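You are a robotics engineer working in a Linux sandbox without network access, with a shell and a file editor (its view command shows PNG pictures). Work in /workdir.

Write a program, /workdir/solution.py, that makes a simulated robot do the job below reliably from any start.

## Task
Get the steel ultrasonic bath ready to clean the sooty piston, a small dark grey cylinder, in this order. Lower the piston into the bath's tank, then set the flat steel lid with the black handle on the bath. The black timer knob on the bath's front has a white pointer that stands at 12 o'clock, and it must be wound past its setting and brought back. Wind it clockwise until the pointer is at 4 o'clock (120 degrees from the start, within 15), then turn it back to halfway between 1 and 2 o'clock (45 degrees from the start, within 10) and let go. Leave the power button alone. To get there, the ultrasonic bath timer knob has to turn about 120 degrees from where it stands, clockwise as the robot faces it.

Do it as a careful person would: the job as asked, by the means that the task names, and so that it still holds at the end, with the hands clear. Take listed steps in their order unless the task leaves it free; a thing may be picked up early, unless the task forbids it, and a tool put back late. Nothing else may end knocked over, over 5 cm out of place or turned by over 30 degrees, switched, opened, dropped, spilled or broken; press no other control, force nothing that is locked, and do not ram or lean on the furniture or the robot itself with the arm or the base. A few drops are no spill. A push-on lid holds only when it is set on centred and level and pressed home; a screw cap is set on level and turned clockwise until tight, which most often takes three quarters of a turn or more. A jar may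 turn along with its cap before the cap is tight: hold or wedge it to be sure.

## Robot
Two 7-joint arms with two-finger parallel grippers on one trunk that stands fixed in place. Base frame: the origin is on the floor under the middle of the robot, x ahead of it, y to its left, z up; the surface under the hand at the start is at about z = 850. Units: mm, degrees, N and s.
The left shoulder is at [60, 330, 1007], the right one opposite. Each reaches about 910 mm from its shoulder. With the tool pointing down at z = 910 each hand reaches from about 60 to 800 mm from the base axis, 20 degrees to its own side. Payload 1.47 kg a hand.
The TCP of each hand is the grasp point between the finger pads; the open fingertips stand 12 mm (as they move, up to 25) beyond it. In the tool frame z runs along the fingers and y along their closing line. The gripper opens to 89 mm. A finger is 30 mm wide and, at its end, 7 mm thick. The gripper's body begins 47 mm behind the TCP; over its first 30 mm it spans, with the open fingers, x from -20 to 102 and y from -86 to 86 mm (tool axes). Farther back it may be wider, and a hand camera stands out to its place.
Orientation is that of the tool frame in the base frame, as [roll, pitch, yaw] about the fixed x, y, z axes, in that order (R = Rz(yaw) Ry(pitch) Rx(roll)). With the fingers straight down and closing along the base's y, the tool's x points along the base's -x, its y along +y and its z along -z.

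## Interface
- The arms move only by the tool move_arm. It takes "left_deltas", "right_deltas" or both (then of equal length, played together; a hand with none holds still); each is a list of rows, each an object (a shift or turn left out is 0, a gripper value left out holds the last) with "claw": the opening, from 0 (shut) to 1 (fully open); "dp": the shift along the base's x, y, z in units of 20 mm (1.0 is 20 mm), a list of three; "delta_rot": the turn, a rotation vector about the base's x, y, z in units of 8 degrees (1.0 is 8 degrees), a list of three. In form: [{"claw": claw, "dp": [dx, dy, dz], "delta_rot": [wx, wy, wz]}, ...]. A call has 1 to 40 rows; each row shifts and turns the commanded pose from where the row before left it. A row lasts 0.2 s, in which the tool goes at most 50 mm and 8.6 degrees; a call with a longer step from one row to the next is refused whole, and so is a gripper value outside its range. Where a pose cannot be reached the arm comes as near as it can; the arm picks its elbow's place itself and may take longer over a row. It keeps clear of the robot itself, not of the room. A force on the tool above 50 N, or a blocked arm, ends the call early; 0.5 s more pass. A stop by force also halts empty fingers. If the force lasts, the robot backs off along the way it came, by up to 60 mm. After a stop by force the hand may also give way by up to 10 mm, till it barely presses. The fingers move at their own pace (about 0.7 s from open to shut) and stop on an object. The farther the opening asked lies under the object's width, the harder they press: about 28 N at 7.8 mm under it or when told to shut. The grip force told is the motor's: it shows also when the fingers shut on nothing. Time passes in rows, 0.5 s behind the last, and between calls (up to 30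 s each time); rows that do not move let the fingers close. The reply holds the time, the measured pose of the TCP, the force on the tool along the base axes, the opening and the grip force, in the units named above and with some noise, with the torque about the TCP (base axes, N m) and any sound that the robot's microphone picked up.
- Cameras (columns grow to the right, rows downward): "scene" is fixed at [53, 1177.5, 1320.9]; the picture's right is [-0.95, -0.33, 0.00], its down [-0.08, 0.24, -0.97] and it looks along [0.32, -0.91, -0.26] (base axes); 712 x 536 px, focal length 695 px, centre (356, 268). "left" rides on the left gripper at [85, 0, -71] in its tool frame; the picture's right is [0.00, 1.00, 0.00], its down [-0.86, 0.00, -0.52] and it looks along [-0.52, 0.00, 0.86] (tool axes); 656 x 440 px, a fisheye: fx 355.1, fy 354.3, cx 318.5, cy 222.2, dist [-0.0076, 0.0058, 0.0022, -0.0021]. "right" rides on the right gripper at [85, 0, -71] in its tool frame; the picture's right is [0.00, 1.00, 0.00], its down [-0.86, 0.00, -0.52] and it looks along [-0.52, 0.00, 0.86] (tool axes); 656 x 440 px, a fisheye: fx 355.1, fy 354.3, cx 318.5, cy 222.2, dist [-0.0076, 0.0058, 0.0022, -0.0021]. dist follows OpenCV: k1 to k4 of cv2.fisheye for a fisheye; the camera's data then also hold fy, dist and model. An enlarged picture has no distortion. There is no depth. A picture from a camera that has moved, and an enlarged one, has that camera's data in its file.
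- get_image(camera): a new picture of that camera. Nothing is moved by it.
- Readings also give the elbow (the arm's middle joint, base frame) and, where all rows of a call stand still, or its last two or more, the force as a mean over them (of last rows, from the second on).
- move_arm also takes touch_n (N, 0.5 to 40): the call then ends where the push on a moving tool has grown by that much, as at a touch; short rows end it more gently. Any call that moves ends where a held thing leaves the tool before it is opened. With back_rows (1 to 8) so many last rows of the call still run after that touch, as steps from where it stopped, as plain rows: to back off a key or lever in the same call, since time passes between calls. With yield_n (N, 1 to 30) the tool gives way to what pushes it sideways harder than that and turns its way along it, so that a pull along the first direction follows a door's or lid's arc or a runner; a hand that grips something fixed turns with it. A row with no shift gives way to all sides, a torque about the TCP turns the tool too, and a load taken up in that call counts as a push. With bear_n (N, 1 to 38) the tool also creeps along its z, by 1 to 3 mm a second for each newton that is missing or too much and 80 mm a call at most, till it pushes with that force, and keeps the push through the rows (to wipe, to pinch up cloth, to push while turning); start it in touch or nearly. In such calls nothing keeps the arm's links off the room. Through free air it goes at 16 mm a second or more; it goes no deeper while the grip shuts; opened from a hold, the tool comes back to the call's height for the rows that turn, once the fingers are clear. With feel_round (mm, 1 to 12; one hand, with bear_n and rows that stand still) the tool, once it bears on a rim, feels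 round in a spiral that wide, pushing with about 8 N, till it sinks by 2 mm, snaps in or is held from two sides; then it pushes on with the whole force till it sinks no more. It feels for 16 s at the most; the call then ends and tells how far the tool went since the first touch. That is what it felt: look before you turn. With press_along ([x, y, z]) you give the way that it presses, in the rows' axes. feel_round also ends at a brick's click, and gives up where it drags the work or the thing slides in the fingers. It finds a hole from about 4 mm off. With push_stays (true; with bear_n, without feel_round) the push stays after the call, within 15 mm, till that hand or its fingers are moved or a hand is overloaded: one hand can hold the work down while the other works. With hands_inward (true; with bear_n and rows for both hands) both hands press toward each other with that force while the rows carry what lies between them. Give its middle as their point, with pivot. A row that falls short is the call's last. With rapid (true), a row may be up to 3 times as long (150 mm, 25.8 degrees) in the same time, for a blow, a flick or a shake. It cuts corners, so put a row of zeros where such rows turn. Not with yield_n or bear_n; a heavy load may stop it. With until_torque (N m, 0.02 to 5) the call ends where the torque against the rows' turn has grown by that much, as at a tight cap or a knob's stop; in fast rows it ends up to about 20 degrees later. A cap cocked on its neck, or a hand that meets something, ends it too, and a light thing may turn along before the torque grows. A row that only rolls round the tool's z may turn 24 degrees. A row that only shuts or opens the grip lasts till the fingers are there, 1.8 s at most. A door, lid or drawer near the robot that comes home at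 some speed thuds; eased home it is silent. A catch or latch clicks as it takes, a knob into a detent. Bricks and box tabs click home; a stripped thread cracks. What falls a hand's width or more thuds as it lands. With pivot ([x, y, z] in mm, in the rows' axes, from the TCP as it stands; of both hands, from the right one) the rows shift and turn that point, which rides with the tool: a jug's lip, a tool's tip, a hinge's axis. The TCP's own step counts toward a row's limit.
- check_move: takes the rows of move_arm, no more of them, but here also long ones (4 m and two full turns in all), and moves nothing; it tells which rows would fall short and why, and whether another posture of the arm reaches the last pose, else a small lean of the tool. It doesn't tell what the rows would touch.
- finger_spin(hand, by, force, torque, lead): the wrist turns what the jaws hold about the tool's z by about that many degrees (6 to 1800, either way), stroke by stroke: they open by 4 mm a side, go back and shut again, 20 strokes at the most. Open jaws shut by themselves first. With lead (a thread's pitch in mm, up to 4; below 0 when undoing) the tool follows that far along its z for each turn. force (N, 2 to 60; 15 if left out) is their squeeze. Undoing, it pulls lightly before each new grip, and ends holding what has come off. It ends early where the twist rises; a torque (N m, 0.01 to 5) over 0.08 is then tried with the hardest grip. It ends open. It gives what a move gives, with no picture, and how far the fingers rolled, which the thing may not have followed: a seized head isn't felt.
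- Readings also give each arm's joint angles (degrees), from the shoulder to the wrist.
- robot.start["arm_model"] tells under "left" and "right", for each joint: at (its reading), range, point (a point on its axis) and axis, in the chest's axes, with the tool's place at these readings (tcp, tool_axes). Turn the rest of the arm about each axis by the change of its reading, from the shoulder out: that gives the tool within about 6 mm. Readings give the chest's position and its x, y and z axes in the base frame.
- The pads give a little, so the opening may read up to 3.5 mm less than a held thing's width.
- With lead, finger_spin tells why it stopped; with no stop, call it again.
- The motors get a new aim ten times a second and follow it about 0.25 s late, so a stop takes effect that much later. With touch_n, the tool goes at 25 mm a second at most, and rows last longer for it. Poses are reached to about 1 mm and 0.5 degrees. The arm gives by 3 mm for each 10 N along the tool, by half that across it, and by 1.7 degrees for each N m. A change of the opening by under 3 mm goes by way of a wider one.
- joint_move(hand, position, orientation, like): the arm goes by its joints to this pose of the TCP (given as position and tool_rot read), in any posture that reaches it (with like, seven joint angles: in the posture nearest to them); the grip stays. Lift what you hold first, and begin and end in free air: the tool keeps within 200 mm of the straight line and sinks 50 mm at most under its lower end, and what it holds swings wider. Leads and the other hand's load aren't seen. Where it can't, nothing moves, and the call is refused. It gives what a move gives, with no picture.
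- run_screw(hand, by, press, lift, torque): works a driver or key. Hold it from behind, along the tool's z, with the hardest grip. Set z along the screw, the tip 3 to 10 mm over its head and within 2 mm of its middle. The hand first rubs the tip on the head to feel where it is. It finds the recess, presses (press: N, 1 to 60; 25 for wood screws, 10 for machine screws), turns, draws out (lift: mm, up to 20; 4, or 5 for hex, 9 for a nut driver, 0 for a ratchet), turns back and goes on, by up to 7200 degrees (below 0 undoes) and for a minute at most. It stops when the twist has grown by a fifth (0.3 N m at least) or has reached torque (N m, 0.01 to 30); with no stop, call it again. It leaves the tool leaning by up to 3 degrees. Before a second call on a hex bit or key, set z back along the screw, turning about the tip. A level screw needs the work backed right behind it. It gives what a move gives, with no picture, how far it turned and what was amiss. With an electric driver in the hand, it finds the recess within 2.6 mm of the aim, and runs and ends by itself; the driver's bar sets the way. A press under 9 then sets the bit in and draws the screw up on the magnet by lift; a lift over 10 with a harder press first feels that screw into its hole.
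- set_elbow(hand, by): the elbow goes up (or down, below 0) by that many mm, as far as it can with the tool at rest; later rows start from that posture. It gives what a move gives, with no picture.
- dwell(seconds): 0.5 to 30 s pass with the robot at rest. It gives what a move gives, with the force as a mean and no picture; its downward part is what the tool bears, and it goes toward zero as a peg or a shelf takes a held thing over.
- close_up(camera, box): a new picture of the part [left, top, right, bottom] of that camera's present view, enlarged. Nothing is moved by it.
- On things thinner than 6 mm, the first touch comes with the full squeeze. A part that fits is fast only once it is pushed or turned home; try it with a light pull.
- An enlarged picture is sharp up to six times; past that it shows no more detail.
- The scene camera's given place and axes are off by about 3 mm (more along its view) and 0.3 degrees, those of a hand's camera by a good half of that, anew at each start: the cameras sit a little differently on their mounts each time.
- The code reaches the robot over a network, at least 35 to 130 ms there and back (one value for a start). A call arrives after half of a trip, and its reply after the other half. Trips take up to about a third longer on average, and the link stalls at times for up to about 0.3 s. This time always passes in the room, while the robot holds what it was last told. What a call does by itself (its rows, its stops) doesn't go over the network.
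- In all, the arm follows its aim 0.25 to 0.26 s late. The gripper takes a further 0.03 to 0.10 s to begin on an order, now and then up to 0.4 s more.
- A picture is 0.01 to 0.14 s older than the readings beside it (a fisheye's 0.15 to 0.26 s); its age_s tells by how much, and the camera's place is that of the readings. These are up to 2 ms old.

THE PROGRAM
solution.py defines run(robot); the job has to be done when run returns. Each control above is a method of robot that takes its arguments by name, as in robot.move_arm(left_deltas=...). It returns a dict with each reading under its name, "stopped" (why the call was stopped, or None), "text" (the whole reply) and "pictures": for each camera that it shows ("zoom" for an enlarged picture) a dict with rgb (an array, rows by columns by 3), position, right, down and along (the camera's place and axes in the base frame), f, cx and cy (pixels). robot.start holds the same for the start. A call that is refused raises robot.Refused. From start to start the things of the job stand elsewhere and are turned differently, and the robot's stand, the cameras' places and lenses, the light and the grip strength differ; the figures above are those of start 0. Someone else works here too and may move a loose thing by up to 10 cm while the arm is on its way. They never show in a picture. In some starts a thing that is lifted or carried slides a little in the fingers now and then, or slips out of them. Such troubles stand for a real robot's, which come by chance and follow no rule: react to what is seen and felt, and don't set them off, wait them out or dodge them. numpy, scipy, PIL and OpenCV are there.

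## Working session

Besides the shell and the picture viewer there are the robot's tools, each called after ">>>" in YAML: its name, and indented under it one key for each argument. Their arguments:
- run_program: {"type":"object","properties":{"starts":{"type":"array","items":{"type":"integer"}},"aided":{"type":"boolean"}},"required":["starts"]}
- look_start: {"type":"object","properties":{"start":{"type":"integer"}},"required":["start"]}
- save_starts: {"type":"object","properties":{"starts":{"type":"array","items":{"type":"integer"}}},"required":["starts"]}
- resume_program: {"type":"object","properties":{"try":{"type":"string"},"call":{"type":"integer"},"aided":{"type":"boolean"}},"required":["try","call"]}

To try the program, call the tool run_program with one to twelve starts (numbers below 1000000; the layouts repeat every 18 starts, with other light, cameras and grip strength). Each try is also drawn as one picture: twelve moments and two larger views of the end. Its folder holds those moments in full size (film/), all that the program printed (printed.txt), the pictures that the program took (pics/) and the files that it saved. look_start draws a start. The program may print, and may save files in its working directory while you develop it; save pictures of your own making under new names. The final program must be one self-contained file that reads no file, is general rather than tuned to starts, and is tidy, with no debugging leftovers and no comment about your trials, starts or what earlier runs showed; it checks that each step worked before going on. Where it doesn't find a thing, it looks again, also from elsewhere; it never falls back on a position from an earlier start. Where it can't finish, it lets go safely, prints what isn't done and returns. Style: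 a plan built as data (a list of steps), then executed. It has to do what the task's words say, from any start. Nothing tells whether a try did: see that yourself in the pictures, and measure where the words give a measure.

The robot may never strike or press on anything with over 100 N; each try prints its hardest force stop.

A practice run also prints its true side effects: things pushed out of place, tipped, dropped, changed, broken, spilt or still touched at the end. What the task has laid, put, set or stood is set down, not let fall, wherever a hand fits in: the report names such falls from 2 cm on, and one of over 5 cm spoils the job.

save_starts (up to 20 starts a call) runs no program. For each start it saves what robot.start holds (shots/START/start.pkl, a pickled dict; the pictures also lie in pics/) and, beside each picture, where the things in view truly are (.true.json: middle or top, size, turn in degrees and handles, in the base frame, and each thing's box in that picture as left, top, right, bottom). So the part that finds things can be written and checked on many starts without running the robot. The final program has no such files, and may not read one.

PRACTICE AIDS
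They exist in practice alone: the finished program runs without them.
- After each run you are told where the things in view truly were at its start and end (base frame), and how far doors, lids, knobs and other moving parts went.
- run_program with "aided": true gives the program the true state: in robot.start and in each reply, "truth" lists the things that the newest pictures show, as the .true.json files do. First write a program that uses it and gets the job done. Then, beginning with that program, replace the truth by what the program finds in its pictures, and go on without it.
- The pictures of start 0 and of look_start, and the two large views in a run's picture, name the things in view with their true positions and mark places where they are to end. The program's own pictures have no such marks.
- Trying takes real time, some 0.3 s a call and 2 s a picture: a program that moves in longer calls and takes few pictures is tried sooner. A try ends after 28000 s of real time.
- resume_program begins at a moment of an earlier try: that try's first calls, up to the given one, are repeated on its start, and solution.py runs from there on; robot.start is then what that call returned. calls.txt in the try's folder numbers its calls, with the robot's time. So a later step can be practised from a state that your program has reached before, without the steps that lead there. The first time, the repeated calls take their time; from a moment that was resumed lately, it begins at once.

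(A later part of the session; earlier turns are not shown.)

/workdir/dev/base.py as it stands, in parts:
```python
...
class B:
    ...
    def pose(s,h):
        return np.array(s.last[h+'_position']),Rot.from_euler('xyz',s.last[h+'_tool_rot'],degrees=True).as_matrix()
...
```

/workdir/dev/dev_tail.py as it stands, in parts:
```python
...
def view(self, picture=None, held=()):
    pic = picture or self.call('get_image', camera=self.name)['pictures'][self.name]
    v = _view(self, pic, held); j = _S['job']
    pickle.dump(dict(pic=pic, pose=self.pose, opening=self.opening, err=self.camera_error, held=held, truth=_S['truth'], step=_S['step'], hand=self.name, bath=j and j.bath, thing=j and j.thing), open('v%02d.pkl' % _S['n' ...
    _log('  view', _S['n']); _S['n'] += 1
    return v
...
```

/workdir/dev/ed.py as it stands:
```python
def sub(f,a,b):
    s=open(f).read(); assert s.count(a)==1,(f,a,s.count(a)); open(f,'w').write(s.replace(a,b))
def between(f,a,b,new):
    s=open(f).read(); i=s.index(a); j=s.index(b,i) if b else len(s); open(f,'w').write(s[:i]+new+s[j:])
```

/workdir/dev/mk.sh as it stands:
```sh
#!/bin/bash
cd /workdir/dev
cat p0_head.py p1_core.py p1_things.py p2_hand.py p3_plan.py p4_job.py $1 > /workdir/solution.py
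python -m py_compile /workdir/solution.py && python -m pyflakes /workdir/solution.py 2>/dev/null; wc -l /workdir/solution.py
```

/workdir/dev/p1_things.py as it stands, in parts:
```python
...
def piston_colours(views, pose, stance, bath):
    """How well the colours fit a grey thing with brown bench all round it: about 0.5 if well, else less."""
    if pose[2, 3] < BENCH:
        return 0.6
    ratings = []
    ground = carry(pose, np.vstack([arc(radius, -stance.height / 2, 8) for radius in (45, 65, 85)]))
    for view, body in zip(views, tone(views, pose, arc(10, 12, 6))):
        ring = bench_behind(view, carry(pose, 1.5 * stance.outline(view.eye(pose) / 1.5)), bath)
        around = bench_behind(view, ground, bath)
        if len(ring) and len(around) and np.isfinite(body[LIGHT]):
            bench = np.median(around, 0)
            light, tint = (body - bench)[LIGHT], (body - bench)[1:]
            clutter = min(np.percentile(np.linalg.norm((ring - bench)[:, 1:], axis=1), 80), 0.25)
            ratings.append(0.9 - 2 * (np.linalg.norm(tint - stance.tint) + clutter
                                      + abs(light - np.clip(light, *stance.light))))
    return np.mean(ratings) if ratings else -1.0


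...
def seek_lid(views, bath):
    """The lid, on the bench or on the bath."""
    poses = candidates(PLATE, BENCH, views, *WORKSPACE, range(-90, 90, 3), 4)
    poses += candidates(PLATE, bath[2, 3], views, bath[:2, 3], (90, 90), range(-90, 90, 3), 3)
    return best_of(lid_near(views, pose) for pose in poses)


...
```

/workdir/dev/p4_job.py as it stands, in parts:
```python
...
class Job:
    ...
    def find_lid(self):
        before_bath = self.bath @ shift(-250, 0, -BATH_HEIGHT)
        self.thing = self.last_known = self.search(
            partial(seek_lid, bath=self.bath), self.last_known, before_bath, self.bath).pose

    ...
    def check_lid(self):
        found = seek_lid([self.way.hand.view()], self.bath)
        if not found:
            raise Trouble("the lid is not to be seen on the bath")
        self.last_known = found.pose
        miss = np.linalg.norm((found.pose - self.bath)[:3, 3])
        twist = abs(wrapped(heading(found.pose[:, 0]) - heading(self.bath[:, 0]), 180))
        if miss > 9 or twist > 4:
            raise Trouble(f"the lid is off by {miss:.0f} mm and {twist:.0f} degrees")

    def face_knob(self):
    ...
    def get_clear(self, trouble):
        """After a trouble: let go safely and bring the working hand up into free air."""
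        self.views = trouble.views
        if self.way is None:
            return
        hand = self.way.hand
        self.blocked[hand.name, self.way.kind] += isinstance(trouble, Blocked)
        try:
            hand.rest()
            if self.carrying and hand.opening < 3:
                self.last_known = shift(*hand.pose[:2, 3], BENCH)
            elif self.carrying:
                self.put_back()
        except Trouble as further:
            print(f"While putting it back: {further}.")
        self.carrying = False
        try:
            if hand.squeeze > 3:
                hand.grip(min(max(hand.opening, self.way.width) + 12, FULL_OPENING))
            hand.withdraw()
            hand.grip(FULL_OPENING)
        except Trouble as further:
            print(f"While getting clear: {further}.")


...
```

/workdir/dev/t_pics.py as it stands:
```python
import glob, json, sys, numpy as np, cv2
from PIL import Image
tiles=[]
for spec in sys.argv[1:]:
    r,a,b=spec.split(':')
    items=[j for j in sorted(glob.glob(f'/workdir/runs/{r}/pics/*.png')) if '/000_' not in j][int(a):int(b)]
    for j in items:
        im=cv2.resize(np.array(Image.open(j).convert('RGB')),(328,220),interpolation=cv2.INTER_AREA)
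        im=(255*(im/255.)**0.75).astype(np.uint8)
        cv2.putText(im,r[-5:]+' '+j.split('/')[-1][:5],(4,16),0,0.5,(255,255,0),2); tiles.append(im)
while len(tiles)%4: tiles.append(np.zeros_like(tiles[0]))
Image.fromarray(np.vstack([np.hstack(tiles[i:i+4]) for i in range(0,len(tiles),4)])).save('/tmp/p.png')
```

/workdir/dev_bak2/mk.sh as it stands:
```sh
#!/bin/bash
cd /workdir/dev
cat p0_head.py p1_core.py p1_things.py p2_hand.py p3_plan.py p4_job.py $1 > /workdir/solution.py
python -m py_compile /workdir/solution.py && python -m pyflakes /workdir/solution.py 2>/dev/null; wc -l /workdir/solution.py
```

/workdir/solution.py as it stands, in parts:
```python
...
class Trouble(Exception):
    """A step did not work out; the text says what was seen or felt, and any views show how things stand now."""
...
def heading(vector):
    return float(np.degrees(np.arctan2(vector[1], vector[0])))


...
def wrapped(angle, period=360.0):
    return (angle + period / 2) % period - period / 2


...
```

View /tmp/p.png

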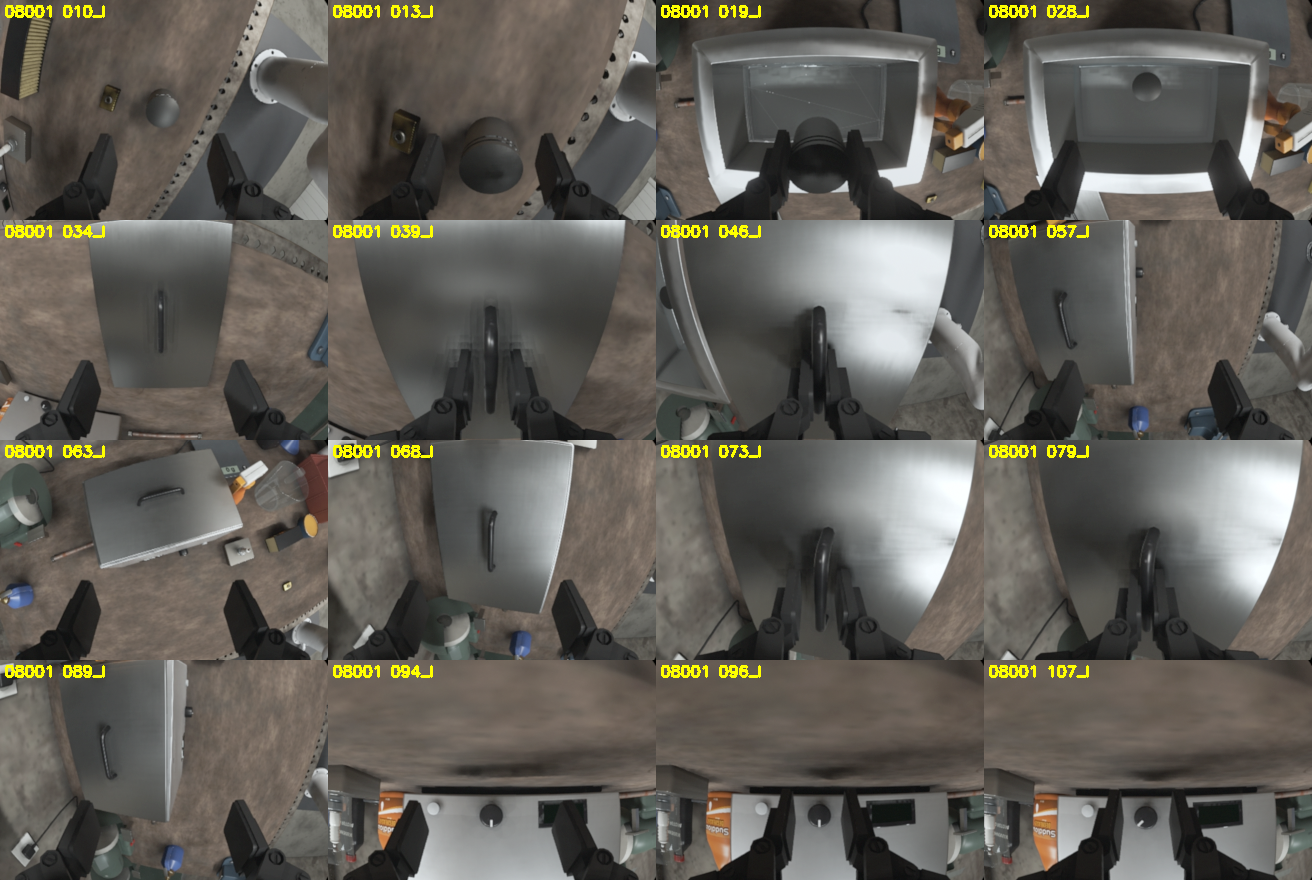

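```bash
cd /workdir && python dev/t_pics.py 041_start108006:0:6 041_start108008:0:6 041_start108002:6:14; ls dev; cat runs/041_start108001/pics/057_left.json
```

```text
base.py
dev_both.py
dev_drift.py
dev_far.py
dev_kn2.py
dev_kn3.py
dev_knob.py
dev_mount.py
dev_plate.py
dev_short.py
dev_stop.py
dev_sweep.py
dev_tail.py
dev_up.py
dev_wall.py
dv.py
e1.py
e2.py
e3.py
e4.py
e5.py
e6.py
e7.py
e8.py
e9.py
ed.py
lib.py
m1.py
m2.py
m3.py
mk.sh
p0_head.py
p1_core.py
p1_things.py
p2_hand.py
p3_plan.py
p4_job.py
t1.py
t10.py
t11.py
t12.py
t13.py
t14.py
t15.py
t16.py
t17.py
t18.py
t19.py
t2.py
t20.py
t21.py
t22.py
t23.py
t24.py
t25.py
t26.py
t27.py
t3.py
t4.py
t5.py
t6.py
t7.py
t8.py
t9.py
t_edge.py
t_kin.py
t_klog.py
t_knobpics.py
t_kpose.py
t_mount.py
t_moved.py
t_off.py
t_pics.py
t_plan.py
t_shelf.py
t_tank.py
{"position": [542.4, 48.0, 1248.1], "right": [-1.0, -0.0004, -0.0004], "down": [-0.0006, 0.8579, 0.5137], "along": [0.0002, 0.5137, -0.8579], "f": 355.1, "cx": 318.5, "cy": 222.2, "fy": 354.3, "dist": [-0.0076, 0.0058, 0.0022, -0.0021], "model": "fisheye", "age_s": 0.168}
```

View /tmp/p.png

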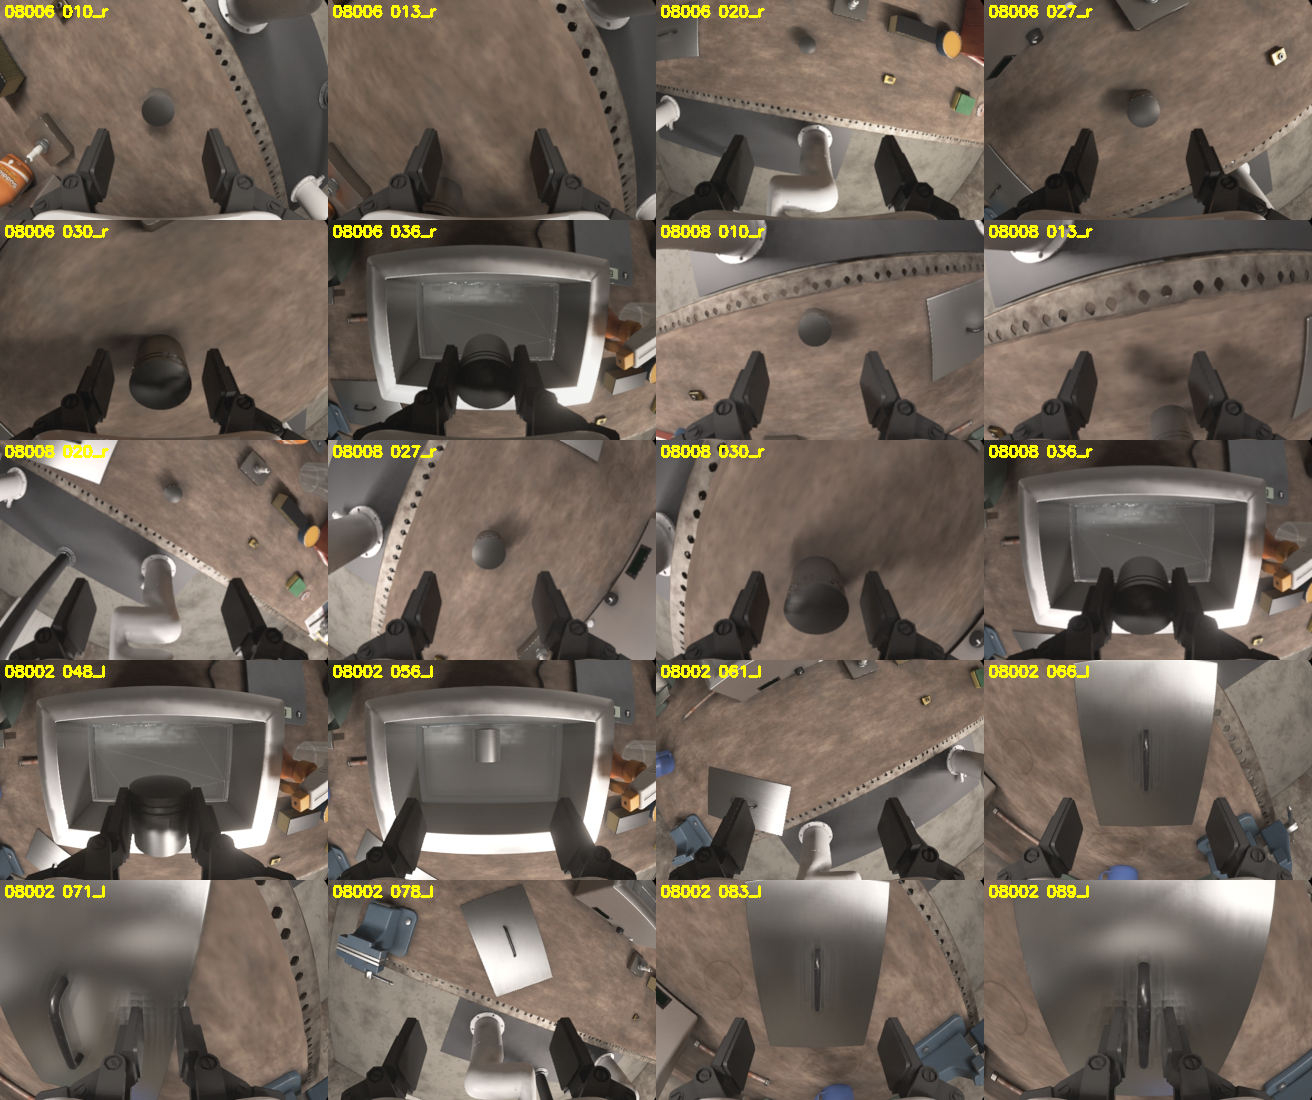

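```bash
cd /workdir/dev && mkdir -p ../dev_bak4 && cp p*.py ../dev_bak4/ && cp ../solution.py ../dev_bak4/solution_v4.py && python - <<'EOF'
from ed import *
sub('p4_job.py', '''        found = seek_lid([self.way.hand.view()], self.bath)
        if not found:
            raise Trouble("the lid is not to be seen on the bath")
        self.last_known = found.pose
        miss = np.linalg.norm((found.pose - self.bath)[:3, 3])
        twist = abs(wrapped(heading(found.pose[:, 0]) - heading(self.bath[:, 0]), 180))
        if miss > 9 or twist > 4:
            raise Trouble(f"the lid is off by {miss:.0f} mm and {twist:.0f} degrees")
''', '''        self.views = [self.way.hand.view()]
        self.find_lid()
        miss = np.linalg.norm((self.thing - self.bath)[:3, 3])
        twist = abs(wrapped(heading(self.thing[:, 0]) - heading(self.bath[:, 0]), 180))
        if miss > 9 or twist > 4:
            raise Trouble(f"the lid is off by {miss:.0f} mm and {twist:.0f} degrees", self.views)
''')
sub('p4_job.py', '''        if self.way is None:
            return
''', '''        if self.way is None or self.way.hand.parked:
            return
''')
sub('p1_things.py', '''"""How well the colours fit a grey thing with brown bench all round it: about 0.5 if well, else less."""''',
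 '''"""How well the colours fit a grey thing with brown bench all round it: 0.5 or more if well, or if off the bench."""''')
EOF
awk 'length>120' p*.py; cat dev_mount.py; cat dev_tail.py; ls ../runs | tail -40
```

```text
# ================= DEV: let the piston go over the mount (practice only)
_first = [True]
def _drop(job):
    if not _first[0]: return Job.lower_piston(job)
    _first[0] = False; hand = job.way.hand
    rng = np.random.default_rng(int(abs(hand.pose[0, 3] * 977 + hand.pose[1, 3] * 131)))
    x, y = rng.uniform(10, 120), -np.sign(hand.shoulder[1]) * rng.uniform(-40, 170)
    tilt = rng.choice([0, 50, 60]); z = 790 if tilt == 0 else rng.uniform(800, 830)
    b = hand.bearing(np.array([x, y, 0]))
    top = placed(x, y, 1140, b) @ downward(13)
    hand.move(ready_above(hand.aim)); hand.swing_to(top, hand.follow([[top]])[0][0])
    hand.move(placed(x, y, z, b) @ downward(13 + tilt * 0.8))
    hand.grip(80); hand.move(top)
    print('dev: let go at', round(x), round(y), round(z), tilt)
    job.carrying = False; job.last_known = shift(300, y, BENCH); job.views = []; hand.grip(89)
    raise Trouble('dev')
PLAN = [s._replace(action=_drop, back_to='find the piston') if s.name.startswith('lower') else s for s in PLAN[:7]]


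# ================= DEV
import pickle, time, re
np.set_printoptions(precision=1, suppress=True, linewidth=200)
_S = dict(n=0, step='', truth={}, log=[], job=None)
def _log(*a): _S['log'].append(' '.join(map(str, a)))
_call = Hand.call
def call(self, control, **kw):
    r = _call(self, control, **kw)
    if control == 'get_image':
        _S['truth'] = {t['name']: t for t in r.get('truth') or []}
    elif control == 'check_move':
        _log('    check', r['text'][:150])
    else:
        n = self.name; rows = kw.get(n + '_deltas', [])
        _log('  %6.1f' % r['time'], n[0], control[:5], len(rows), kw.get('touch_n', ''), np.array(r[n + '_position']), 'F', np.array(r[n + '_contact_force']), 'w', r[n + '_grip_width'], 'g', r[n + '_gripper_force'], 'q', np.array(r[n + '_joint angles']).round().astype(int), r['stopped'] or '', r.get('heard') or '')
        _S['t'] = r['time']
        for l in r['text'].split('\n'):
            if re.search('leant|lean|brush|rub|bump|struck', l): _log('LEAN', l); print('LEAN', r['time'], _S['step'], l[:100])
    return r
Hand.call = call
_view = Hand.view
def view(self, picture=None, held=()):
    pic = picture or self.call('get_image', camera=self.name)['pictures'][self.name]
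    v = _view(self, pic, held); j = _S['job']
    pickle.dump(dict(pic=pic, pose=self.pose, opening=self.opening, err=self.camera_error, held=held, truth=_S['truth'], step=_S['step'], hand=self.name, bath=j and j.bath, thing=j and j.thing), open('v%02d.pkl' % _S['n'], 'wb'))
    _log('  view', _S['n']); _S['n'] += 1
    return v
Hand.view = view
_judge = judge
def judge(o, p, v):
    f = _judge(o, p, v)
    if _S['step'][:4] not in ('find', 'to t') and not _S.get('seek') and f.match > (.45 if 'see the pis' in _S['step'] or 'lid' in _S['step'] else -9):
        _log('    fit', getattr(o, '__name__', 'in hand_outline')[:-8], p[:3, 3], 'yaw %.1f tilt %.1f m %.2f s %.2f' % (heading(p[:, 0]), np.degrees(np.arccos(min(p[2, 2], 1))), f.match, f.seen))
    return f
_sp = seek_piston
def seek_piston(*a, **k):
    _S['seek'] = 1; r = _sp(*a, **k); _S['seek'] = 0
    _log('    seek', r and (r.pose[:3, 3], r.stance.outline.__name__[:-8], round(r.match, 2))); return r
_pa = pointer_angle
def pointer_angle(v, k):
    a = _pa(v, k); _log('    pointer %.1f' % a, _S['truth'].get('ultrasonic bath timer knob', {}).get('now')); _S.setdefault('ang', []).append(round(a)); return a
_begin = Job.begin
def begin(self, ways):
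    h = _begin(self, ways); _log('    way', h.name, self.way.kind, 'clear %.1f cost %.2f' % (self.way.clearance, self.way.cost)); return h
Job.begin = begin
_carry_on = Job.carry_on
def carry_on(self, *r, **k):
    _carry_on(self, *r, **k); h = self.way.hand
    if AIDED[0]:
        h.view(); t = _S['truth'].get('bath lid' if self.way.kind[0] == 'lid' else 'sooty piston')
        if t: _log('    held', (np.array(t['centre']) - h.pose[:3, 3]) @ h.pose[:3, :3], 'yaw', t['yaw'], 'tilt', t['tilt'])
Job.carry_on = carry_on
AIDED = [False]
def _wrap(st):
    def act(job):
        _S['step'] = st.name; _S['job'] = job; _log('#', st.name); t = time.process_time()
        try: st.action(job)
        except Trouble as e: _log('!!', e); raise
        _log('    ok cpu %.1f' % (time.process_time() - t), 'bath', job.bath[:2, 3], '%.1f' % heading(job.bath[:, 0]), 'thing', None if job.thing is None else job.thing[:3, 3], 'lying' if job.stance is LYING else '')
    return st._replace(action=act)
PLAN = [_wrap(s) for s in PLAN]
_run = run
def run(robot):
    AIDED[0] = 'truth' in robot.start
    if not all(c in robot.start.get('pictures', {}) for c in HANDS) or 'arm_model' not in robot.start:
        print('resumed', sorted(robot.start))
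        pics = {c: robot.get_image(camera=c) for c in HANDS}
        st = dict(robot.start); st.update(pics['right']); st['pictures'] = {c: pics[c]['pictures'][c] for c in HANDS}
        robot.start = st
    try: _run(robot)
    finally:
        open('log.txt', 'w').write('\n'.join(_S['log'])); print('t', _S.get('t'), _S.get('ang'))
029_start90011
029_start90012
029_start90013
029_start90014
029_start90015
029_start90016
029_start90017
030_start90013
031_start90013
032_start90009
033_start14
033_start9
034_start16
034_start6
034_start9
035_start0
035_start1
035_start13
035_start8
036_start0
036_start11
036_start15
036_start2
037_start11
038_start11
039_start10
039_start11
039_start5
039_start6
040_start0
040_start11
041_start108000
041_start108001
041_start108002
041_start108003
041_start108004
041_start108005
041_start108006
041_start108007
041_start108008
```

```bash
cd /workdir/dev && sed -i 's/tilt = rng.choice(\[0, 50, 60\])/tilt = rng.choice([55, 60, 65])/' dev_mount.py && cat dev_mount.py dev_tail.py > dev_both.py && ./mk.sh dev_both.py
```

```text
1456 /workdir/solution.py
```

>>> run_program:
  starts: [0,1,8,15]
  aided: true

```text
start 0: the program ran to its end; ended at 996 s after 441 calls; force stops 0; side effects: piston is still touched; piston was dropped, not set down; picture: runs/042_start0/film.png
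truly, at the start (base frame, mm): sooty piston middle [229.0, 7.0, 873.0], turned 47.0 degrees; bath lid middle [325.0, 492.0, 866.0], turned -105.0 degrees; ultrasonic bath middle [650.0, 160.0, 940.0], turned -90.0 degrees; ultrasonic bath timer knob middle [553.0, 126.0, 882.0], turned to 0.0 degrees (shut 0.0, open 270.0); degreaser bottle trigger middle [640.0, 9.0, 1030.0], turned to -0.0 degrees (shut 0.0, open 20.0); new spark plug middle [510.0, -30.0, 894.0], turned -90.0 degrees; brass jet block middle [350.0, -180.0, 858.0], turned -90.0 degrees; spark plug stand middle [510.0, -30.0, 861.0], turned -90.0 degrees; new air filter middle [500.0, -200.0, 877.0], turned -86.0 degrees; ultrasonic bath power button middle [559.0, 65.0, 876.0], slid to -0.0 (shut 0.0, open 2.0); degreaser bottle middle [650.0, -20.0, 962.0], turned -70.0 degrees
truly, at the end (base frame, mm): sooty piston middle [-53.0, 26.0, 760.0], turned -35.0 degrees; bath lid middle [325.0, 492.0, 866.0], turned -105.0 degrees; ultrasonic bath middle [650.0, 160.0, 940.0], turned -90.0 degrees; ultrasonic bath timer knob middle [553.0, 126.0, 882.0], turned to 0.0 degrees (shut 0.0, open 270.0); vice jaw middle [240.0, 730.0, 920.0], slid to 0.0 (shut 0.0, open 80.0); vice screw bar middle [165.0, 730.0, 896.0], turned to 0.0 degrees (shut 0.0, open 200.0); new spark plug middle [510.0, -30.0, 894.0], turned -90.0 degrees; degreaser bottle trigger middle [640.0, 9.0, 1030.0], turned to -0.0 degrees (shut 0.0, open 20.0); spark plug stand middle [510.0, -30.0, 861.0], turned -90.0 degrees; ultrasonic bath power button middle [559.0, 65.0, 876.0], slid to -0.0 (shut 0.0, open 2.0); brass jet block middle [350.0, -180.0, 858.0], turned -90.0 degrees; degreaser bottle middle [650.0, -20.0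, 962.0], turned -70.0 degrees; new air filter middle [500.0, -200.0, 877.0], turned -86.0 degrees
truly, parts that move: ultrasonic bath timer knob turns from 0 (shut) to 270 (open) degrees: 0 at the start, 0 to 0 on the way, 0 at the end; degreaser bottle trigger turns from 0 (shut) to 20 (open) degrees: -0 at the start, -0 to -0 on the way, -0 at the end; ultrasonic bath power button slides from 0 (shut) to 2 (open) mm: -0 at the start, -0 to -0 on the way, -0 at the end; vice jaw slides from 0 (shut) to 80 (open) mm: 0 at the start, 0 to 0 on the way, 0 at the end; vice screw bar turns from 0 (shut) to 200 (open) degrees: 0 at the start, 0 to 0 on the way, 0 at the end; bottom left small-parts cabinet drawer slides from 0 (shut) to 125 (open) mm: 0 at the start, 0 to 0 on the way, 0 at the end; third left small-parts cabinet drawer slides from 0 (shut) to 125 (open) mm: 0 at the start, 0 to 0 on the way, 0 at the end; bench grinder wheels turns from 0 (shut) to 180 (open) degrees: 0 at the start, 0 to 0 on the way, 0 at the end
Could not pick up the piston: it slipped out of the left hand.
Could not reach for the piston: neither hand has a way to it.
Could not reach for the piston: neither hand has a way to it.
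Could not reach for the piston: neither hand has a way to it.
Could not pick up the piston: the piston is not as it was seen.
Could not reach for the piston: neither hand has a way to it.
Could not pick up the piston: the piston is not as it was seen.
Could not reach for the piston: the piston is not as it was seen.
Could not reach for the piston: neither hand has a way to it.
Could not reach for the piston: the piston is not as it was seen.
Not done: find the piston; reach for the piston; pick up the piston; lower the piston into the tank; look into the tank; see the piston in the tank.
t 996.4 None

start 1: the program ran to its end; ended at 754 s after 344 calls; force stops 0; side effects: none; picture: runs/042_start1/film.png
truly, at the start (base frame, mm): sooty piston middle [279.0, -201.0, 873.0], turned 35.0 degrees; bath lid middle [330.0, 341.0, 866.0], turned -171.0 degrees; ultrasonic bath middle [650.0, 160.0, 940.0], turned -90.0 degrees; ultrasonic bath timer knob middle [553.0, 126.0, 882.0], turned to 0.0 degrees (shut 0.0, open 270.0); degreaser bottle trigger middle [640.0, 9.0, 1030.0], turned to -0.0 degrees (shut 0.0, open 20.0); new spark plug middle [510.0, -30.0, 894.0], turned -90.0 degrees; spark plug stand middle [510.0, -30.0, 861.0], turned -90.0 degrees; brass jet block middle [350.0, -180.0, 858.0], turned -90.0 degrees; new air filter middle [500.0, -200.0, 877.0], turned -86.0 degrees; degreaser bottle middle [650.0, -20.0, 962.0], turned -70.0 degrees; measuring jug middle [650.0, -220.0, 922.0], turned -70.0 degrees
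truly, at the end (base frame, mm): sooty piston middle [228.0, -227.0, 870.0], turned 167.0 degrees; bath lid middle [330.0, 341.0, 866.0], turned -171.0 degrees; ultrasonic bath middle [650.0, 160.0, 940.0], turned -90.0 degrees; ultrasonic bath timer knob middle [553.0, 126.0, 882.0], turned to 0.0 degrees (shut 0.0, open 270.0); vice jaw middle [240.0, 730.0, 920.0], slid to 0.0 (shut 0.0, open 80.0); vice screw bar middle [165.0, 730.0, 896.0], turned to 0.0 degrees (shut 0.0, open 200.0); measuring jug middle [650.0, -220.0, 922.0], turned -70.0 degrees; new air filter middle [500.0, -200.0, 877.0], turned -86.0 degrees; open grease tin middle [510.0, -340.0, 868.0], turned -90.0 degrees; degreaser bottle trigger middle [640.0, 9.0, 1030.0], turned to -0.0 degrees (shut 0.0, open 20.0); degreaser bottle middle [650.0, -20.0, 962.0], turned -70.0 degrees; new spark plug middle [510.0, -30.0, 894.0], turned -90.0 degrees; brass jet block middle [350.0, -180.0, 858.0], turned -90.0 degrees; lid middle [860.0, -340.0, 1065.0], turned -80.0 degrees; spark plug stand middle [510.0, -30.0, 861.0], turned -90.0 degrees; parts bin middle [620.0, -470.0, 912.0], turned -90.0 degrees
truly, parts that move: ultrasonic bath timer knob turns from 0 (shut) to 270 (open) degrees: 0 at the start, 0 to 0 on the way, 0 at the end; degreaser bottle trigger turns from 0 (shut) to 20 (open) degrees: -0 at the start, -0 to -0 on the way, -0 at the end; ultrasonic bath power button slides from 0 (shut) to 2 (open) mm: -0 at the start, -0 to -0 on the way, -0 at the end; vice jaw slides from 0 (shut) to 80 (open) mm: 0 at the start, 0 to 0 on the way, 0 at the end; vice screw bar turns from 0 (shut) to 200 (open) degrees: 0 at the start, 0 to 0 on the way, 0 at the end; bottom left small-parts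 cabinet drawer slides from 0 (shut) to 125 (open) mm: 0 at the start, 0 to 0 on the way, 0 at the end; third left small-parts cabinet drawer slides from 0 (shut) to 125 (open) mm: 0 at the start, 0 to 0 on the way, 0 at the end; bench grinder wheels turns from 0 (shut) to 180 (open) degrees: 0 at the start, 0 to 0 on the way, 0 at the end
Could not pick up the piston: it slipped out of the left hand.
Could not reach for the piston: neither hand has a way to it.
Could not pick up the piston: the piston is not as it was seen.
Could not pick up the piston: the piston is not as it was seen.
Could not reach for the piston: neither hand has a way to it.
Could not reach for the piston: neither hand has a way to it.
Could not reach for the piston: neither hand has a way to it.
Could not reach for the piston: neither hand has a way to it.
Could not reach for the piston: neither hand has a way to it.
Could not reach for the piston: the piston is not as it was seen.
Not done: find the piston; reach for the piston; pick up the piston; lower the piston into the tank; look into the tank; see the piston in the tank.
t 753.6 None

start 8: the program ran to its end; ended at 122 s after 49 calls; force stops 0; side effects: none; picture: runs/042_start8/film.png
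truly, at the start (base frame, mm): sooty piston middle [248.0, -206.0, 873.0], turned -92.0 degrees; bath lid middle [308.0, 113.0, 866.0], turned 98.0 degrees; ultrasonic bath middle [650.0, -140.0, 940.0], turned -90.0 degrees; ultrasonic bath timer knob middle [553.0, -174.0, 882.0], turned to 0.0 degrees (shut 0.0, open 270.0); degreaser bottle trigger middle [640.0, -291.0, 1030.0], turned to -0.0 degrees (shut 0.0, open 20.0); new spark plug middle [510.0, -330.0, 894.0], turned -90.0 degrees; spindle nut middle [648.0, 16.0, 859.0], turned 170.0 degrees; wheel spindle middle [644.0, 110.0, 859.0], turned -88.0 degrees; spark plug stand middle [510.0, -330.0, 861.0], turned -90.0 degrees; M8 x 30 bolt middle [894.0, 46.0, 1287.0], turned 0.0 degrees; ultrasonic bath power button middle [559.0, -235.0, 876.0], slid to -0.0 (shut 0.0, open 2.0); bottom left small-parts cabinet drawer middle [895.0, 45.0, 1299.0], slid to 0.0 (shut 0.0, open 125.0); brass jet block middle [350.0, -480.0, 858.0], turned -90.0 degrees; bottom second small-parts cabinet drawer middle [895.0, -52.0, 1299.0], slid to 0.0 (shut 0.0, open 125.0); M8 x 50 bolt middle [894.0, 46.0, 1360.0], turned 0.0 degrees
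truly, at the end (base frame, mm): sooty piston middle [678.0, -139.0, 930.0], turned -180.0 degrees; bath top [650.0, -140.0, 910.0], turned -90.0 degrees; bath lid middle [308.0, 113.0, 866.0], turned 98.0 degrees; ultrasonic bath middle [650.0, -140.0, 940.0], turned -90.0 degrees; ultrasonic bath timer knob middle [553.0, -174.0, 882.0], turned to 0.0 degrees (shut 0.0, open 270.0); degreaser bottle trigger middle [640.0, -291.0, 1030.0], turned to -0.0 degrees (shut 0.0, open 20.0); ultrasonic bath power button middle [559.0, -235.0, 876.0], slid to -0.0 (shut 0.0, open 2.0); vice jaw middle [240.0, 430.0, 920.0], slid to 0.0 (shut 0.0, open 80.0); vice screw bar middle [165.0, 430.0, 896.0], turned to 0.0 degrees (shut 0.0, open 200.0); new spark plug middle [510.0, -330.0, 894.0], turned -90.0 degrees; degreaser bottle middle [650.0, -320.0, 962.0], turned -70.0 degrees; spark plug stand middle [510.0, -330.0, 861.0], turned -90.0 degrees; spindle nut middle [648.0, 16.0, 859.0], turned 170.0 degrees; wheel spindle middle [644.0, 110.0, 859.0], turned -88.0 degrees; M8 x 40 bolt middle [894.0, -148.0, 1287.0], turned 0.0 degrees; bottom third small-parts cabinet drawer middle [895.0, -148.0, 1299.0], slid to 0.0 (shut 0.0, open 125.0)
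truly, parts that move: ultrasonic bath timer knob turns from 0 (shut) to 270 (open) degrees: 0 at the start, 0 to 0 on the way, 0 at the end; degreaser bottle trigger turns from 0 (shut) to 20 (open) degrees: -0 at the start, -0 to -0 on the way, -0 at the end; ultrasonic bath power button slides from 0 (shut) to 2 (open) mm: -0 at the start, -0 to -0 on the way, -0 at the end; bottom left small-parts cabinet drawer slides from 0 (shut) to 125 (open) mm: 0 at the start, 0 to 0 on the way, 0 at the end; bottom second small-parts cabinet drawer slides from 0 (shut) to 125 (open) mm: 0 at the start, 0 to 0 on the way, 0 at the end; vice jaw slides from 0 (shut) to 80 (open) mm: 0 at the start, 0 to 0 on the way, 0 at the end; vice screw bar turns from 0 (shut) to 200 (open) degrees: 0 at the start, 0 to 0 on the way, 0 at the end; bottom third small-parts cabinet drawer slides from 0 (shut) to 125 (open) mm: 0 at the start, 0 to 0 on the way, 0 at the end
dev: let go at 95 70 810 65
Could not lower the piston into the tank: dev.
Done: the piston is in the tank, the lid is on and the timer is set.
t 122.2 None

start 15: the program ran to its end; ended at 945 s after 424 calls; force stops 0; side effects: piston is still touched; sooty piston was let fall 4 cm into its place; picture: runs/042_start15/film.png
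truly, at the start (base frame, mm): sooty piston middle [420.0, -231.0, 873.0], turned -21.0 degrees; bath lid middle [288.0, 234.0, 866.0], turned 79.0 degrees; ultrasonic bath middle [650.0, 60.0, 940.0], turned -90.0 degrees; ultrasonic bath timer knob middle [553.0, 26.0, 882.0], turned to 0.0 degrees (shut 0.0, open 270.0); degreaser bottle trigger middle [640.0, -91.0, 1030.0], turned to -0.0 degrees (shut 0.0, open 20.0); new spark plug middle [510.0, -130.0, 894.0], turned -90.0 degrees; spark plug stand middle [510.0, -130.0, 861.0], turned -90.0 degrees; brass jet block middle [350.0, -280.0, 858.0], turned -90.0 degrees; degreaser bottle middle [650.0, -120.0, 962.0], turned -70.0 degrees; new air filter middle [500.0, -300.0, 877.0], turned -86.0 degrees
truly, at the end (base frame, mm): sooty piston middle [118.0, 106.0, 760.0], turned -3.0 degrees; bath lid middle [288.0, 234.0, 866.0], turned 79.0 degrees; ultrasonic bath middle [650.0, 60.0, 940.0], turned -90.0 degrees; ultrasonic bath timer knob middle [553.0, 26.0, 882.0], turned to 0.0 degrees (shut 0.0, open 270.0); vice jaw middle [240.0, 630.0, 920.0], slid to 0.0 (shut 0.0, open 80.0); vice screw bar middle [165.0, 630.0, 896.0], turned to 0.0 degrees (shut 0.0, open 200.0)
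truly, parts that move: ultrasonic bath timer knob turns from 0 (shut) to 270 (open) degrees: 0 at the start, 0 to 0 on the way, 0 at the end; degreaser bottle trigger turns from 0 (shut) to 20 (open) degrees: -0 at the start, -0 to -0 on the way, -0 at the end; vice jaw slides from 0 (shut) to 80 (open) mm: 0 at the start, 0 to 0 on the way, 0 at the end; vice screw bar turns from 0 (shut) to 200 (open) degrees: 0 at the start, 0 to 0 on the way, 0 at the end; ultrasonic bath power button slides from 0 (shut) to 2 (open) mm: -0 at the start, -0 to -0 on the way, -0 at the end; kitchen scale tare button slides from 0 (shut) to 2 (open) mm: -0 at the start, -0 to -0 on the way, -0 at the end; bottom third small-parts cabinet drawer slides from 0 (shut) to 125 (open) mm: 0 at the start, 0 to 0 on the way, 0 at the end; bottom second small-parts cabinet drawer slides from 0 (shut) to 125 (open) mm: 0 at the start, 0 to 0 on the way, 0 at the end
dev: let go at 108 113 815 55
Could not lower the piston into the tank: dev.
Could not pick up the piston: the piston is not between the fingers.
Could not pick up the piston: the piston is not between the fingers.
Could not reach for the piston: neither hand has a way to it.
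Could not reach for the piston: the piston is not as it was seen.
Could not pick up the piston: the piston is not as it was seen.
Could not pick up the piston: the piston is not as it was seen.
Could not pick up the piston: the piston is not as it was seen.
Could not reach for the piston: the piston is not as it was seen.
While getting clear: the left hand fell short by 222 mm and 0 degrees.
Could not reach for the piston: neither hand has a way to it.
Could not reach for the piston: the piston is not as it was seen.
While getting clear: the right hand fell short by 112 mm and 0 degrees.
Could not pick up the piston: the piston is not as it was seen.
Could not pick up the piston: the piston is not as it was seen.
Not done: find the piston; reach for the piston; pick up the piston; lower the piston into the tank; look into the tank; see the piston in the tank.
t 945.0 None
```

```bash
cd /workdir/runs/042_start1 && grep -v '^   *[0-9.]* [lr] \(move_\|dwell\)' log.txt | cut -c1-170 | head -150
```

```text
    fit pads [ 331.   208.4 1270.3] yaw 180.0 tilt 180.0 m 0.97 s 1.00
    fit pads [ 388.4  -61.  1226.3] yaw 180.0 tilt 180.0 m 0.96 s 1.00
  view 0
  view 1
# find the bath
    ok cpu 5.2 bath [649.9 159.3] 0.2 thing None 
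# find the piston
    seek (array([ 278.8, -200.4,  873.5]), 'standing', np.float64(1.41))
    ok cpu 3.9 bath [649.9 159.3] 0.2 thing [ 278.8 -200.4  873.5] 
# reach for the piston
    16.0 r joint 0  [ 359.9 -270.3 1149.6] F [-0.5  0.3  0. ] w 88.5 g 0.0 q [ 10 -30   1 115   0  96   0]  
    22.7 l joint 0  [ 279.2 -200.6 1139.9] F [-0.6  0.1 -0.2] w 88.8 g 0.0 q [67 10  1 80  0 77  0]  
    check every row is in reach
    way left ('piston', 40.0, 0) clear 13.6 cost 0.13
    ok cpu 3.1 bath [649.9 159.3] 0.2 thing [ 278.8 -200.4  873.5] 
# pick up the piston
  view 2
    fit standing [ 278.7 -202.4  873.5] yaw 0.0 tilt 0.0 m 0.88 s 1.00
  view 3
    fit standing [ 278.4 -202.6  873.5] yaw 0.0 tilt 0.0 m 0.84 s 1.00
!! it slipped out of the left hand
# find the piston
    50.3 l joint 0  [ 360.6  269.3 1150. ] F [ 0.   0.  -0.5] w 89.0 g 0.0 q [ 11 -30   0 115   0  96   0]  
    58.9 r joint 0  [ 302.  -190.  1220.3] F [-0.9 -0.7  0.2] w 88.5 g 0.0 q [ 29 -36   1 108   0 100   0]  
  view 4
    seek None
    65.2 r joint 0  [  46.6  -50.2 1160.1] F [ 0.1  0.7 -0.1] w 88.5 g 0.0 q [ 90 -50   2 130   2  82  -1]  
  view 5
    seek None
    seek (array([ 103.7, -252.4,  760. ]), 'lying', np.float64(1.18))
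    ok cpu 10.8 bath [649.9 159.3] 0.2 thing [ 103.7 -252.4  760. ] lying
# reach for the piston
    78.5 r joint 0  [ 359.9 -270.5 1150. ] F [-0.1  0.9 -0.3] w 88.5 g 0.0 q [ 11 -30   0 115   0  96   0]  
    88.2 l joint 0  [ 360.7  269.9 1150. ] F [0.4 0.5 0.1] w 89.0 g 0.0 q [ 10 -30   0 115   0  96   0]  
    98.2 r joint 0  [  93.7 -245.7 1140.2] F [-0.1  0.6  0.2] w 88.5 g 0.1 q [108 -48  10 131 -21 133 139]  
    check right hand would fall short: row 2, 3, 4 (row 2: the arm would meet the robot's body; short by 194.0 mm and 0.0 degrees; another posture of the arm re
!! neither hand has a way to it
# find the piston
   102.1 r joint 0  [ 302.8 -190.3 1220. ] F [-0.1  0.  -0.5] w 88.5 g 0.1 q [ 29 -36   0 108   0 100  -1]  
  view 6
    seek None
   108.4 r joint 0  [  46.7  -50.3 1159.7] F [0.6 0.1 0.4] w 88.5 g 0.1 q [ 90 -50   2 130   2  83  -2]  
  view 7
    seek None
    seek (array([ 138.4, -238.8,  760. ]), 'lying', np.float64(1.12))
   119.9 r joint 0  [ 337.9 -299.4 1220.3] F [-0.4  0.2 -0.2] w 88.5 g 0.1 q [  6 -38   0 110   0  98   0]  
  view 8
    seek (array([500.3, -27.1, 870. ]), 'lying', np.float64(1.0))
   125.6 r joint 0  [ 465.   -90.2 1219.5] F [ 0.   0.7 -0.4] w 88.5 g 0.1 q [ 30 -23   0 112   0  59   0]  
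  view 9
    seek None
   131.4 r joint 0  [ 518.5 -430.7 1160.9] F [0.5 0.5 0.1] w 88.5 g 0.1 q [-12 -18   0 111   0  65   0]  
  view 10
    seek (array([ 505.3, -239.8,  870. ]), 'lying', np.float64(1.02))
   138.2 r joint 0  [ 219.8 -598.2 1159.9] F [0.  1.3 0.8] w 88.5 g 0.1 q [-58 -45  -1 128   0  78   0]  
  view 11
    seek None
   145.0 r joint 0  [ 360.2 -269.2 1149.9] F [-0.4  0.3  0.5] w 88.5 g 0.1 q [ 11 -30   0 115   0  96   0]  
   152.7 l joint 0  [ 338.2  299.2 1220.2] F [ 0.2 -1.2  0.2] w 89.0 g 0.1 q [  6 -38   0 110   0  98   0]  
  view 12
    seek (array([ 235.3, -219.5,  873.5]), 'standing', np.float64(1.19))
    ok cpu 24.8 bath [649.9 159.3] 0.2 thing [ 235.3 -219.5  873.5] 
# reach for the piston
   161.8 l joint 0  [ 235.1 -220.  1140. ] F [ 0.4 -0.4  0. ] w 89.0 g 0.1 q [71 10  2 80  0 77  0]  
    check every row is in reach
    way left ('piston', 40.0, 0) clear 13.6 cost 0.13
    ok cpu 2.9 bath [649.9 159.3] 0.2 thing [ 235.3 -219.5  873.5] 
# pick up the piston
  view 13
    fit standing [ 228.5 -225.5  873.5] yaw 0.0 tilt 0.0 m 0.60 s 1.00
!! the piston is not as it was seen
# find the piston
    seek None
   179.6 l joint 0  [ 360.1  270.5 1149.8] F [0.  0.1 0. ] w 88.6 g 0.0 q [ 11 -30   0 115   0  96   0]  
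   188.2 r joint 0  [ 302.4 -190.3 1220.8] F [1.  0.  0.8] w 88.5 g 0.0 q [ 29 -36   1 108   0 100  -1]  
  view 14
    seek None
   194.5 r joint 0  [  47.5  -50.7 1160. ] F [-0.2 -1.2 -0.4] w 88.5 g 0.0 q [ 90 -50   1 130   2  83  -2]  
  view 15
    seek None
    seek (array([ 151.7, -144.9,  760. ]), 'lying', np.float64(1.09))
   206.3 r joint 0  [ 337.8 -299.3 1220.1] F [ 0.  -0.2  0. ] w 88.5 g 0.1 q [  6 -38   0 110   0  98   0]  
  view 16
    seek (array([499.9, -26.7, 870. ]), 'lying', np.float64(1.06))
   212.9 r joint 0  [ 464.6  -92.2 1220. ] F [-0.1  0.5  0.2] w 88.5 g 0.1 q [ 30 -24   0 112   0  58   0]  
  view 17
    seek None
   218.7 r joint 0  [ 519.  -431.6 1159.8] F [-0.9  0.   0.3] w 88.5 g 0.0 q [-12 -18   0 111   0  65   0]  
  view 18
    seek (array([ 507. , -240.3,  870. ]), 'lying', np.float64(1.09))
   224.5 r joint 0  [ 219.5 -597.2 1159.9] F [-0.1  1.2 -0.7] w 88.5 g 0.0 q [-59 -45   0 128   0  78   1]  
  view 19
    seek None
   231.0 r joint 0  [ 360.  -270.4 1149.8] F [-0.3 -0.5  0.7] w 88.5 g 0.2 q [ 11 -30   0 115   0  96   0]  
   238.7 l joint 0  [ 337.9  299.5 1220.2] F [ 0.1  0.3 -0.7] w 88.6 g 0.1 q [  6 -38   0 110   0  98   0]  
  view 20
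    seek (array([ 231.1, -228.6,  870. ]), 'lying', np.float64(1.14))
   245.8 l joint 0  [ 518.3  431.6 1220.6] F [ 0.  -0.4 -0.6] w 88.6 g 0.0 q [-12 -15   0  98   0  75   0]  
  view 21
    seek None
   252.5 l joint 0  [ 220.3  598.7 1220.2] F [-0.3  0.6  1.1] w 88.6 g 0.1 q [-60 -40   0 115   0  87   0]  
  view 22
    seek None
    ok cpu 32.5 bath [649.9 159.3] 0.2 thing [ 231.1 -228.6  870. ] lying
# reach for the piston
   261.4 l joint 0  [ 232.3 -229.1 1139.4] F [ 0.8  0.1 -0.5] w 88.6 g 0.1 q [ 74  20   5  65 -13  89  63]  
    check every row is in reach
    way left ('piston', 47.0, 0) clear 9.9 cost 0.19
    ok cpu 2.0 bath [649.9 159.3] 0.2 thing [ 231.1 -228.6  870. ] lying
# pick up the piston
  view 23
    fit lying [ 238.  -229.1  870. ] yaw -11.1 tilt 0.0 m 0.61 s 1.00
!! the piston is not as it was seen
# find the piston
    seek None
   280.7 l joint 0  [ 359.9  270.2 1150.1] F [-0.2  0.9  0.8] w 88.9 g 0.1 q [ 10 -30   1 115   1  96  60]  
   288.5 r joint 0  [ 302.5 -190.6 1220.2] F [-0.1 -0.1 -0.5] w 88.5 g 0.1 q [ 29 -36   0 108   0 100  -1]  
  view 24
    seek (array([ 230.6, -227.4,  870. ]), 'lying', np.float64(0.96))
   294.4 r joint 0  [  47.1  -50.9 1160.5] F [-0.1 -0.1 -0.9] w 88.5 g 0.2 q [ 90 -50   2 130   2  83  -2]  
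  view 25
    seek None
    seek (array([ 138.5, -221.6,  760. ]), 'lying', np.float64(1.1))
   306.6 r joint 0  [ 337.7 -298.9 1220.1] F [-0.6 -0.4  0. ] w 88.5 g 0.0 q [  6 -38   0 110   0  98   0]  
  view 26
    seek (array([500.3, -26.9, 870. ]), 'lying', np.float64(1.07))
   313.0 r joint 0  [ 464.6  -92.5 1220.2] F [-0.2  0.1  0.3] w 88.5 g 0.0 q [ 30 -24   0 112   0  58   0]  
  view 27
    seek None
   318.8 r joint 0  [ 518.8 -431.1 1160.1] F [ 1.1 -0.2  0.6] w 88.5 g 0.1 q [-12 -18   0 111   0  65   0]  
  view 28
    seek (array([ 589.5, -953.7,  870. ]), 'lying', np.float64(1.25))
    ok cpu 21.4 bath [649.9 159.3] 0.2 thing [ 589.5 -953.7  870. ] lying
# reach for the piston
!! neither hand has a way to it
# find the piston
   329.5 r joint 0  [ 302.3 -190.4 1220.6] F [0.3 0.2 0.3] w 88.5 g 0.1 q [ 29 -36   0 108   0 100   0]  
  view 29
    seek None
   336.0 r joint 0  [  47.1  -50.3 1159.8] F [-0.1  0.   0.7] w 88.5 g 0.1 q [ 90 -50   1 130   2  83  -2]  
  view 30
    seek None
    seek (array([ 138.7, -223.1,  760. ]), 'lying', np.float64(1.12))
   347.1 r joint 0  [ 338.3 -299.4 1219.9] F [-0.4 -0.7  0.4] w 88.5 g 0.0 q [  6 -38   0 110   0  98   0]  
  view 31
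    seek (array([500.3, -26.6, 870. ]), 'lying', np.float64(1.04))
   352.9 r joint 0  [ 465.1  -91.1 1220.3] F [ 0.1  0.1 -0.8] w 88.5 g 0.1 q [ 30 -23   0 112   0  59   0]  
  view 32
    seek None
   358.9 r joint 0  [ 518.7 -431.3 1159.9] F [ 0.  -0.3 -0.4] w 88.5 g 0.1 q [-12 -18   0 111   0  65   0]  
```

```bash
cd /workdir && python dev/t_pics.py 042_start1:0:20
```

```text
(no output)
```

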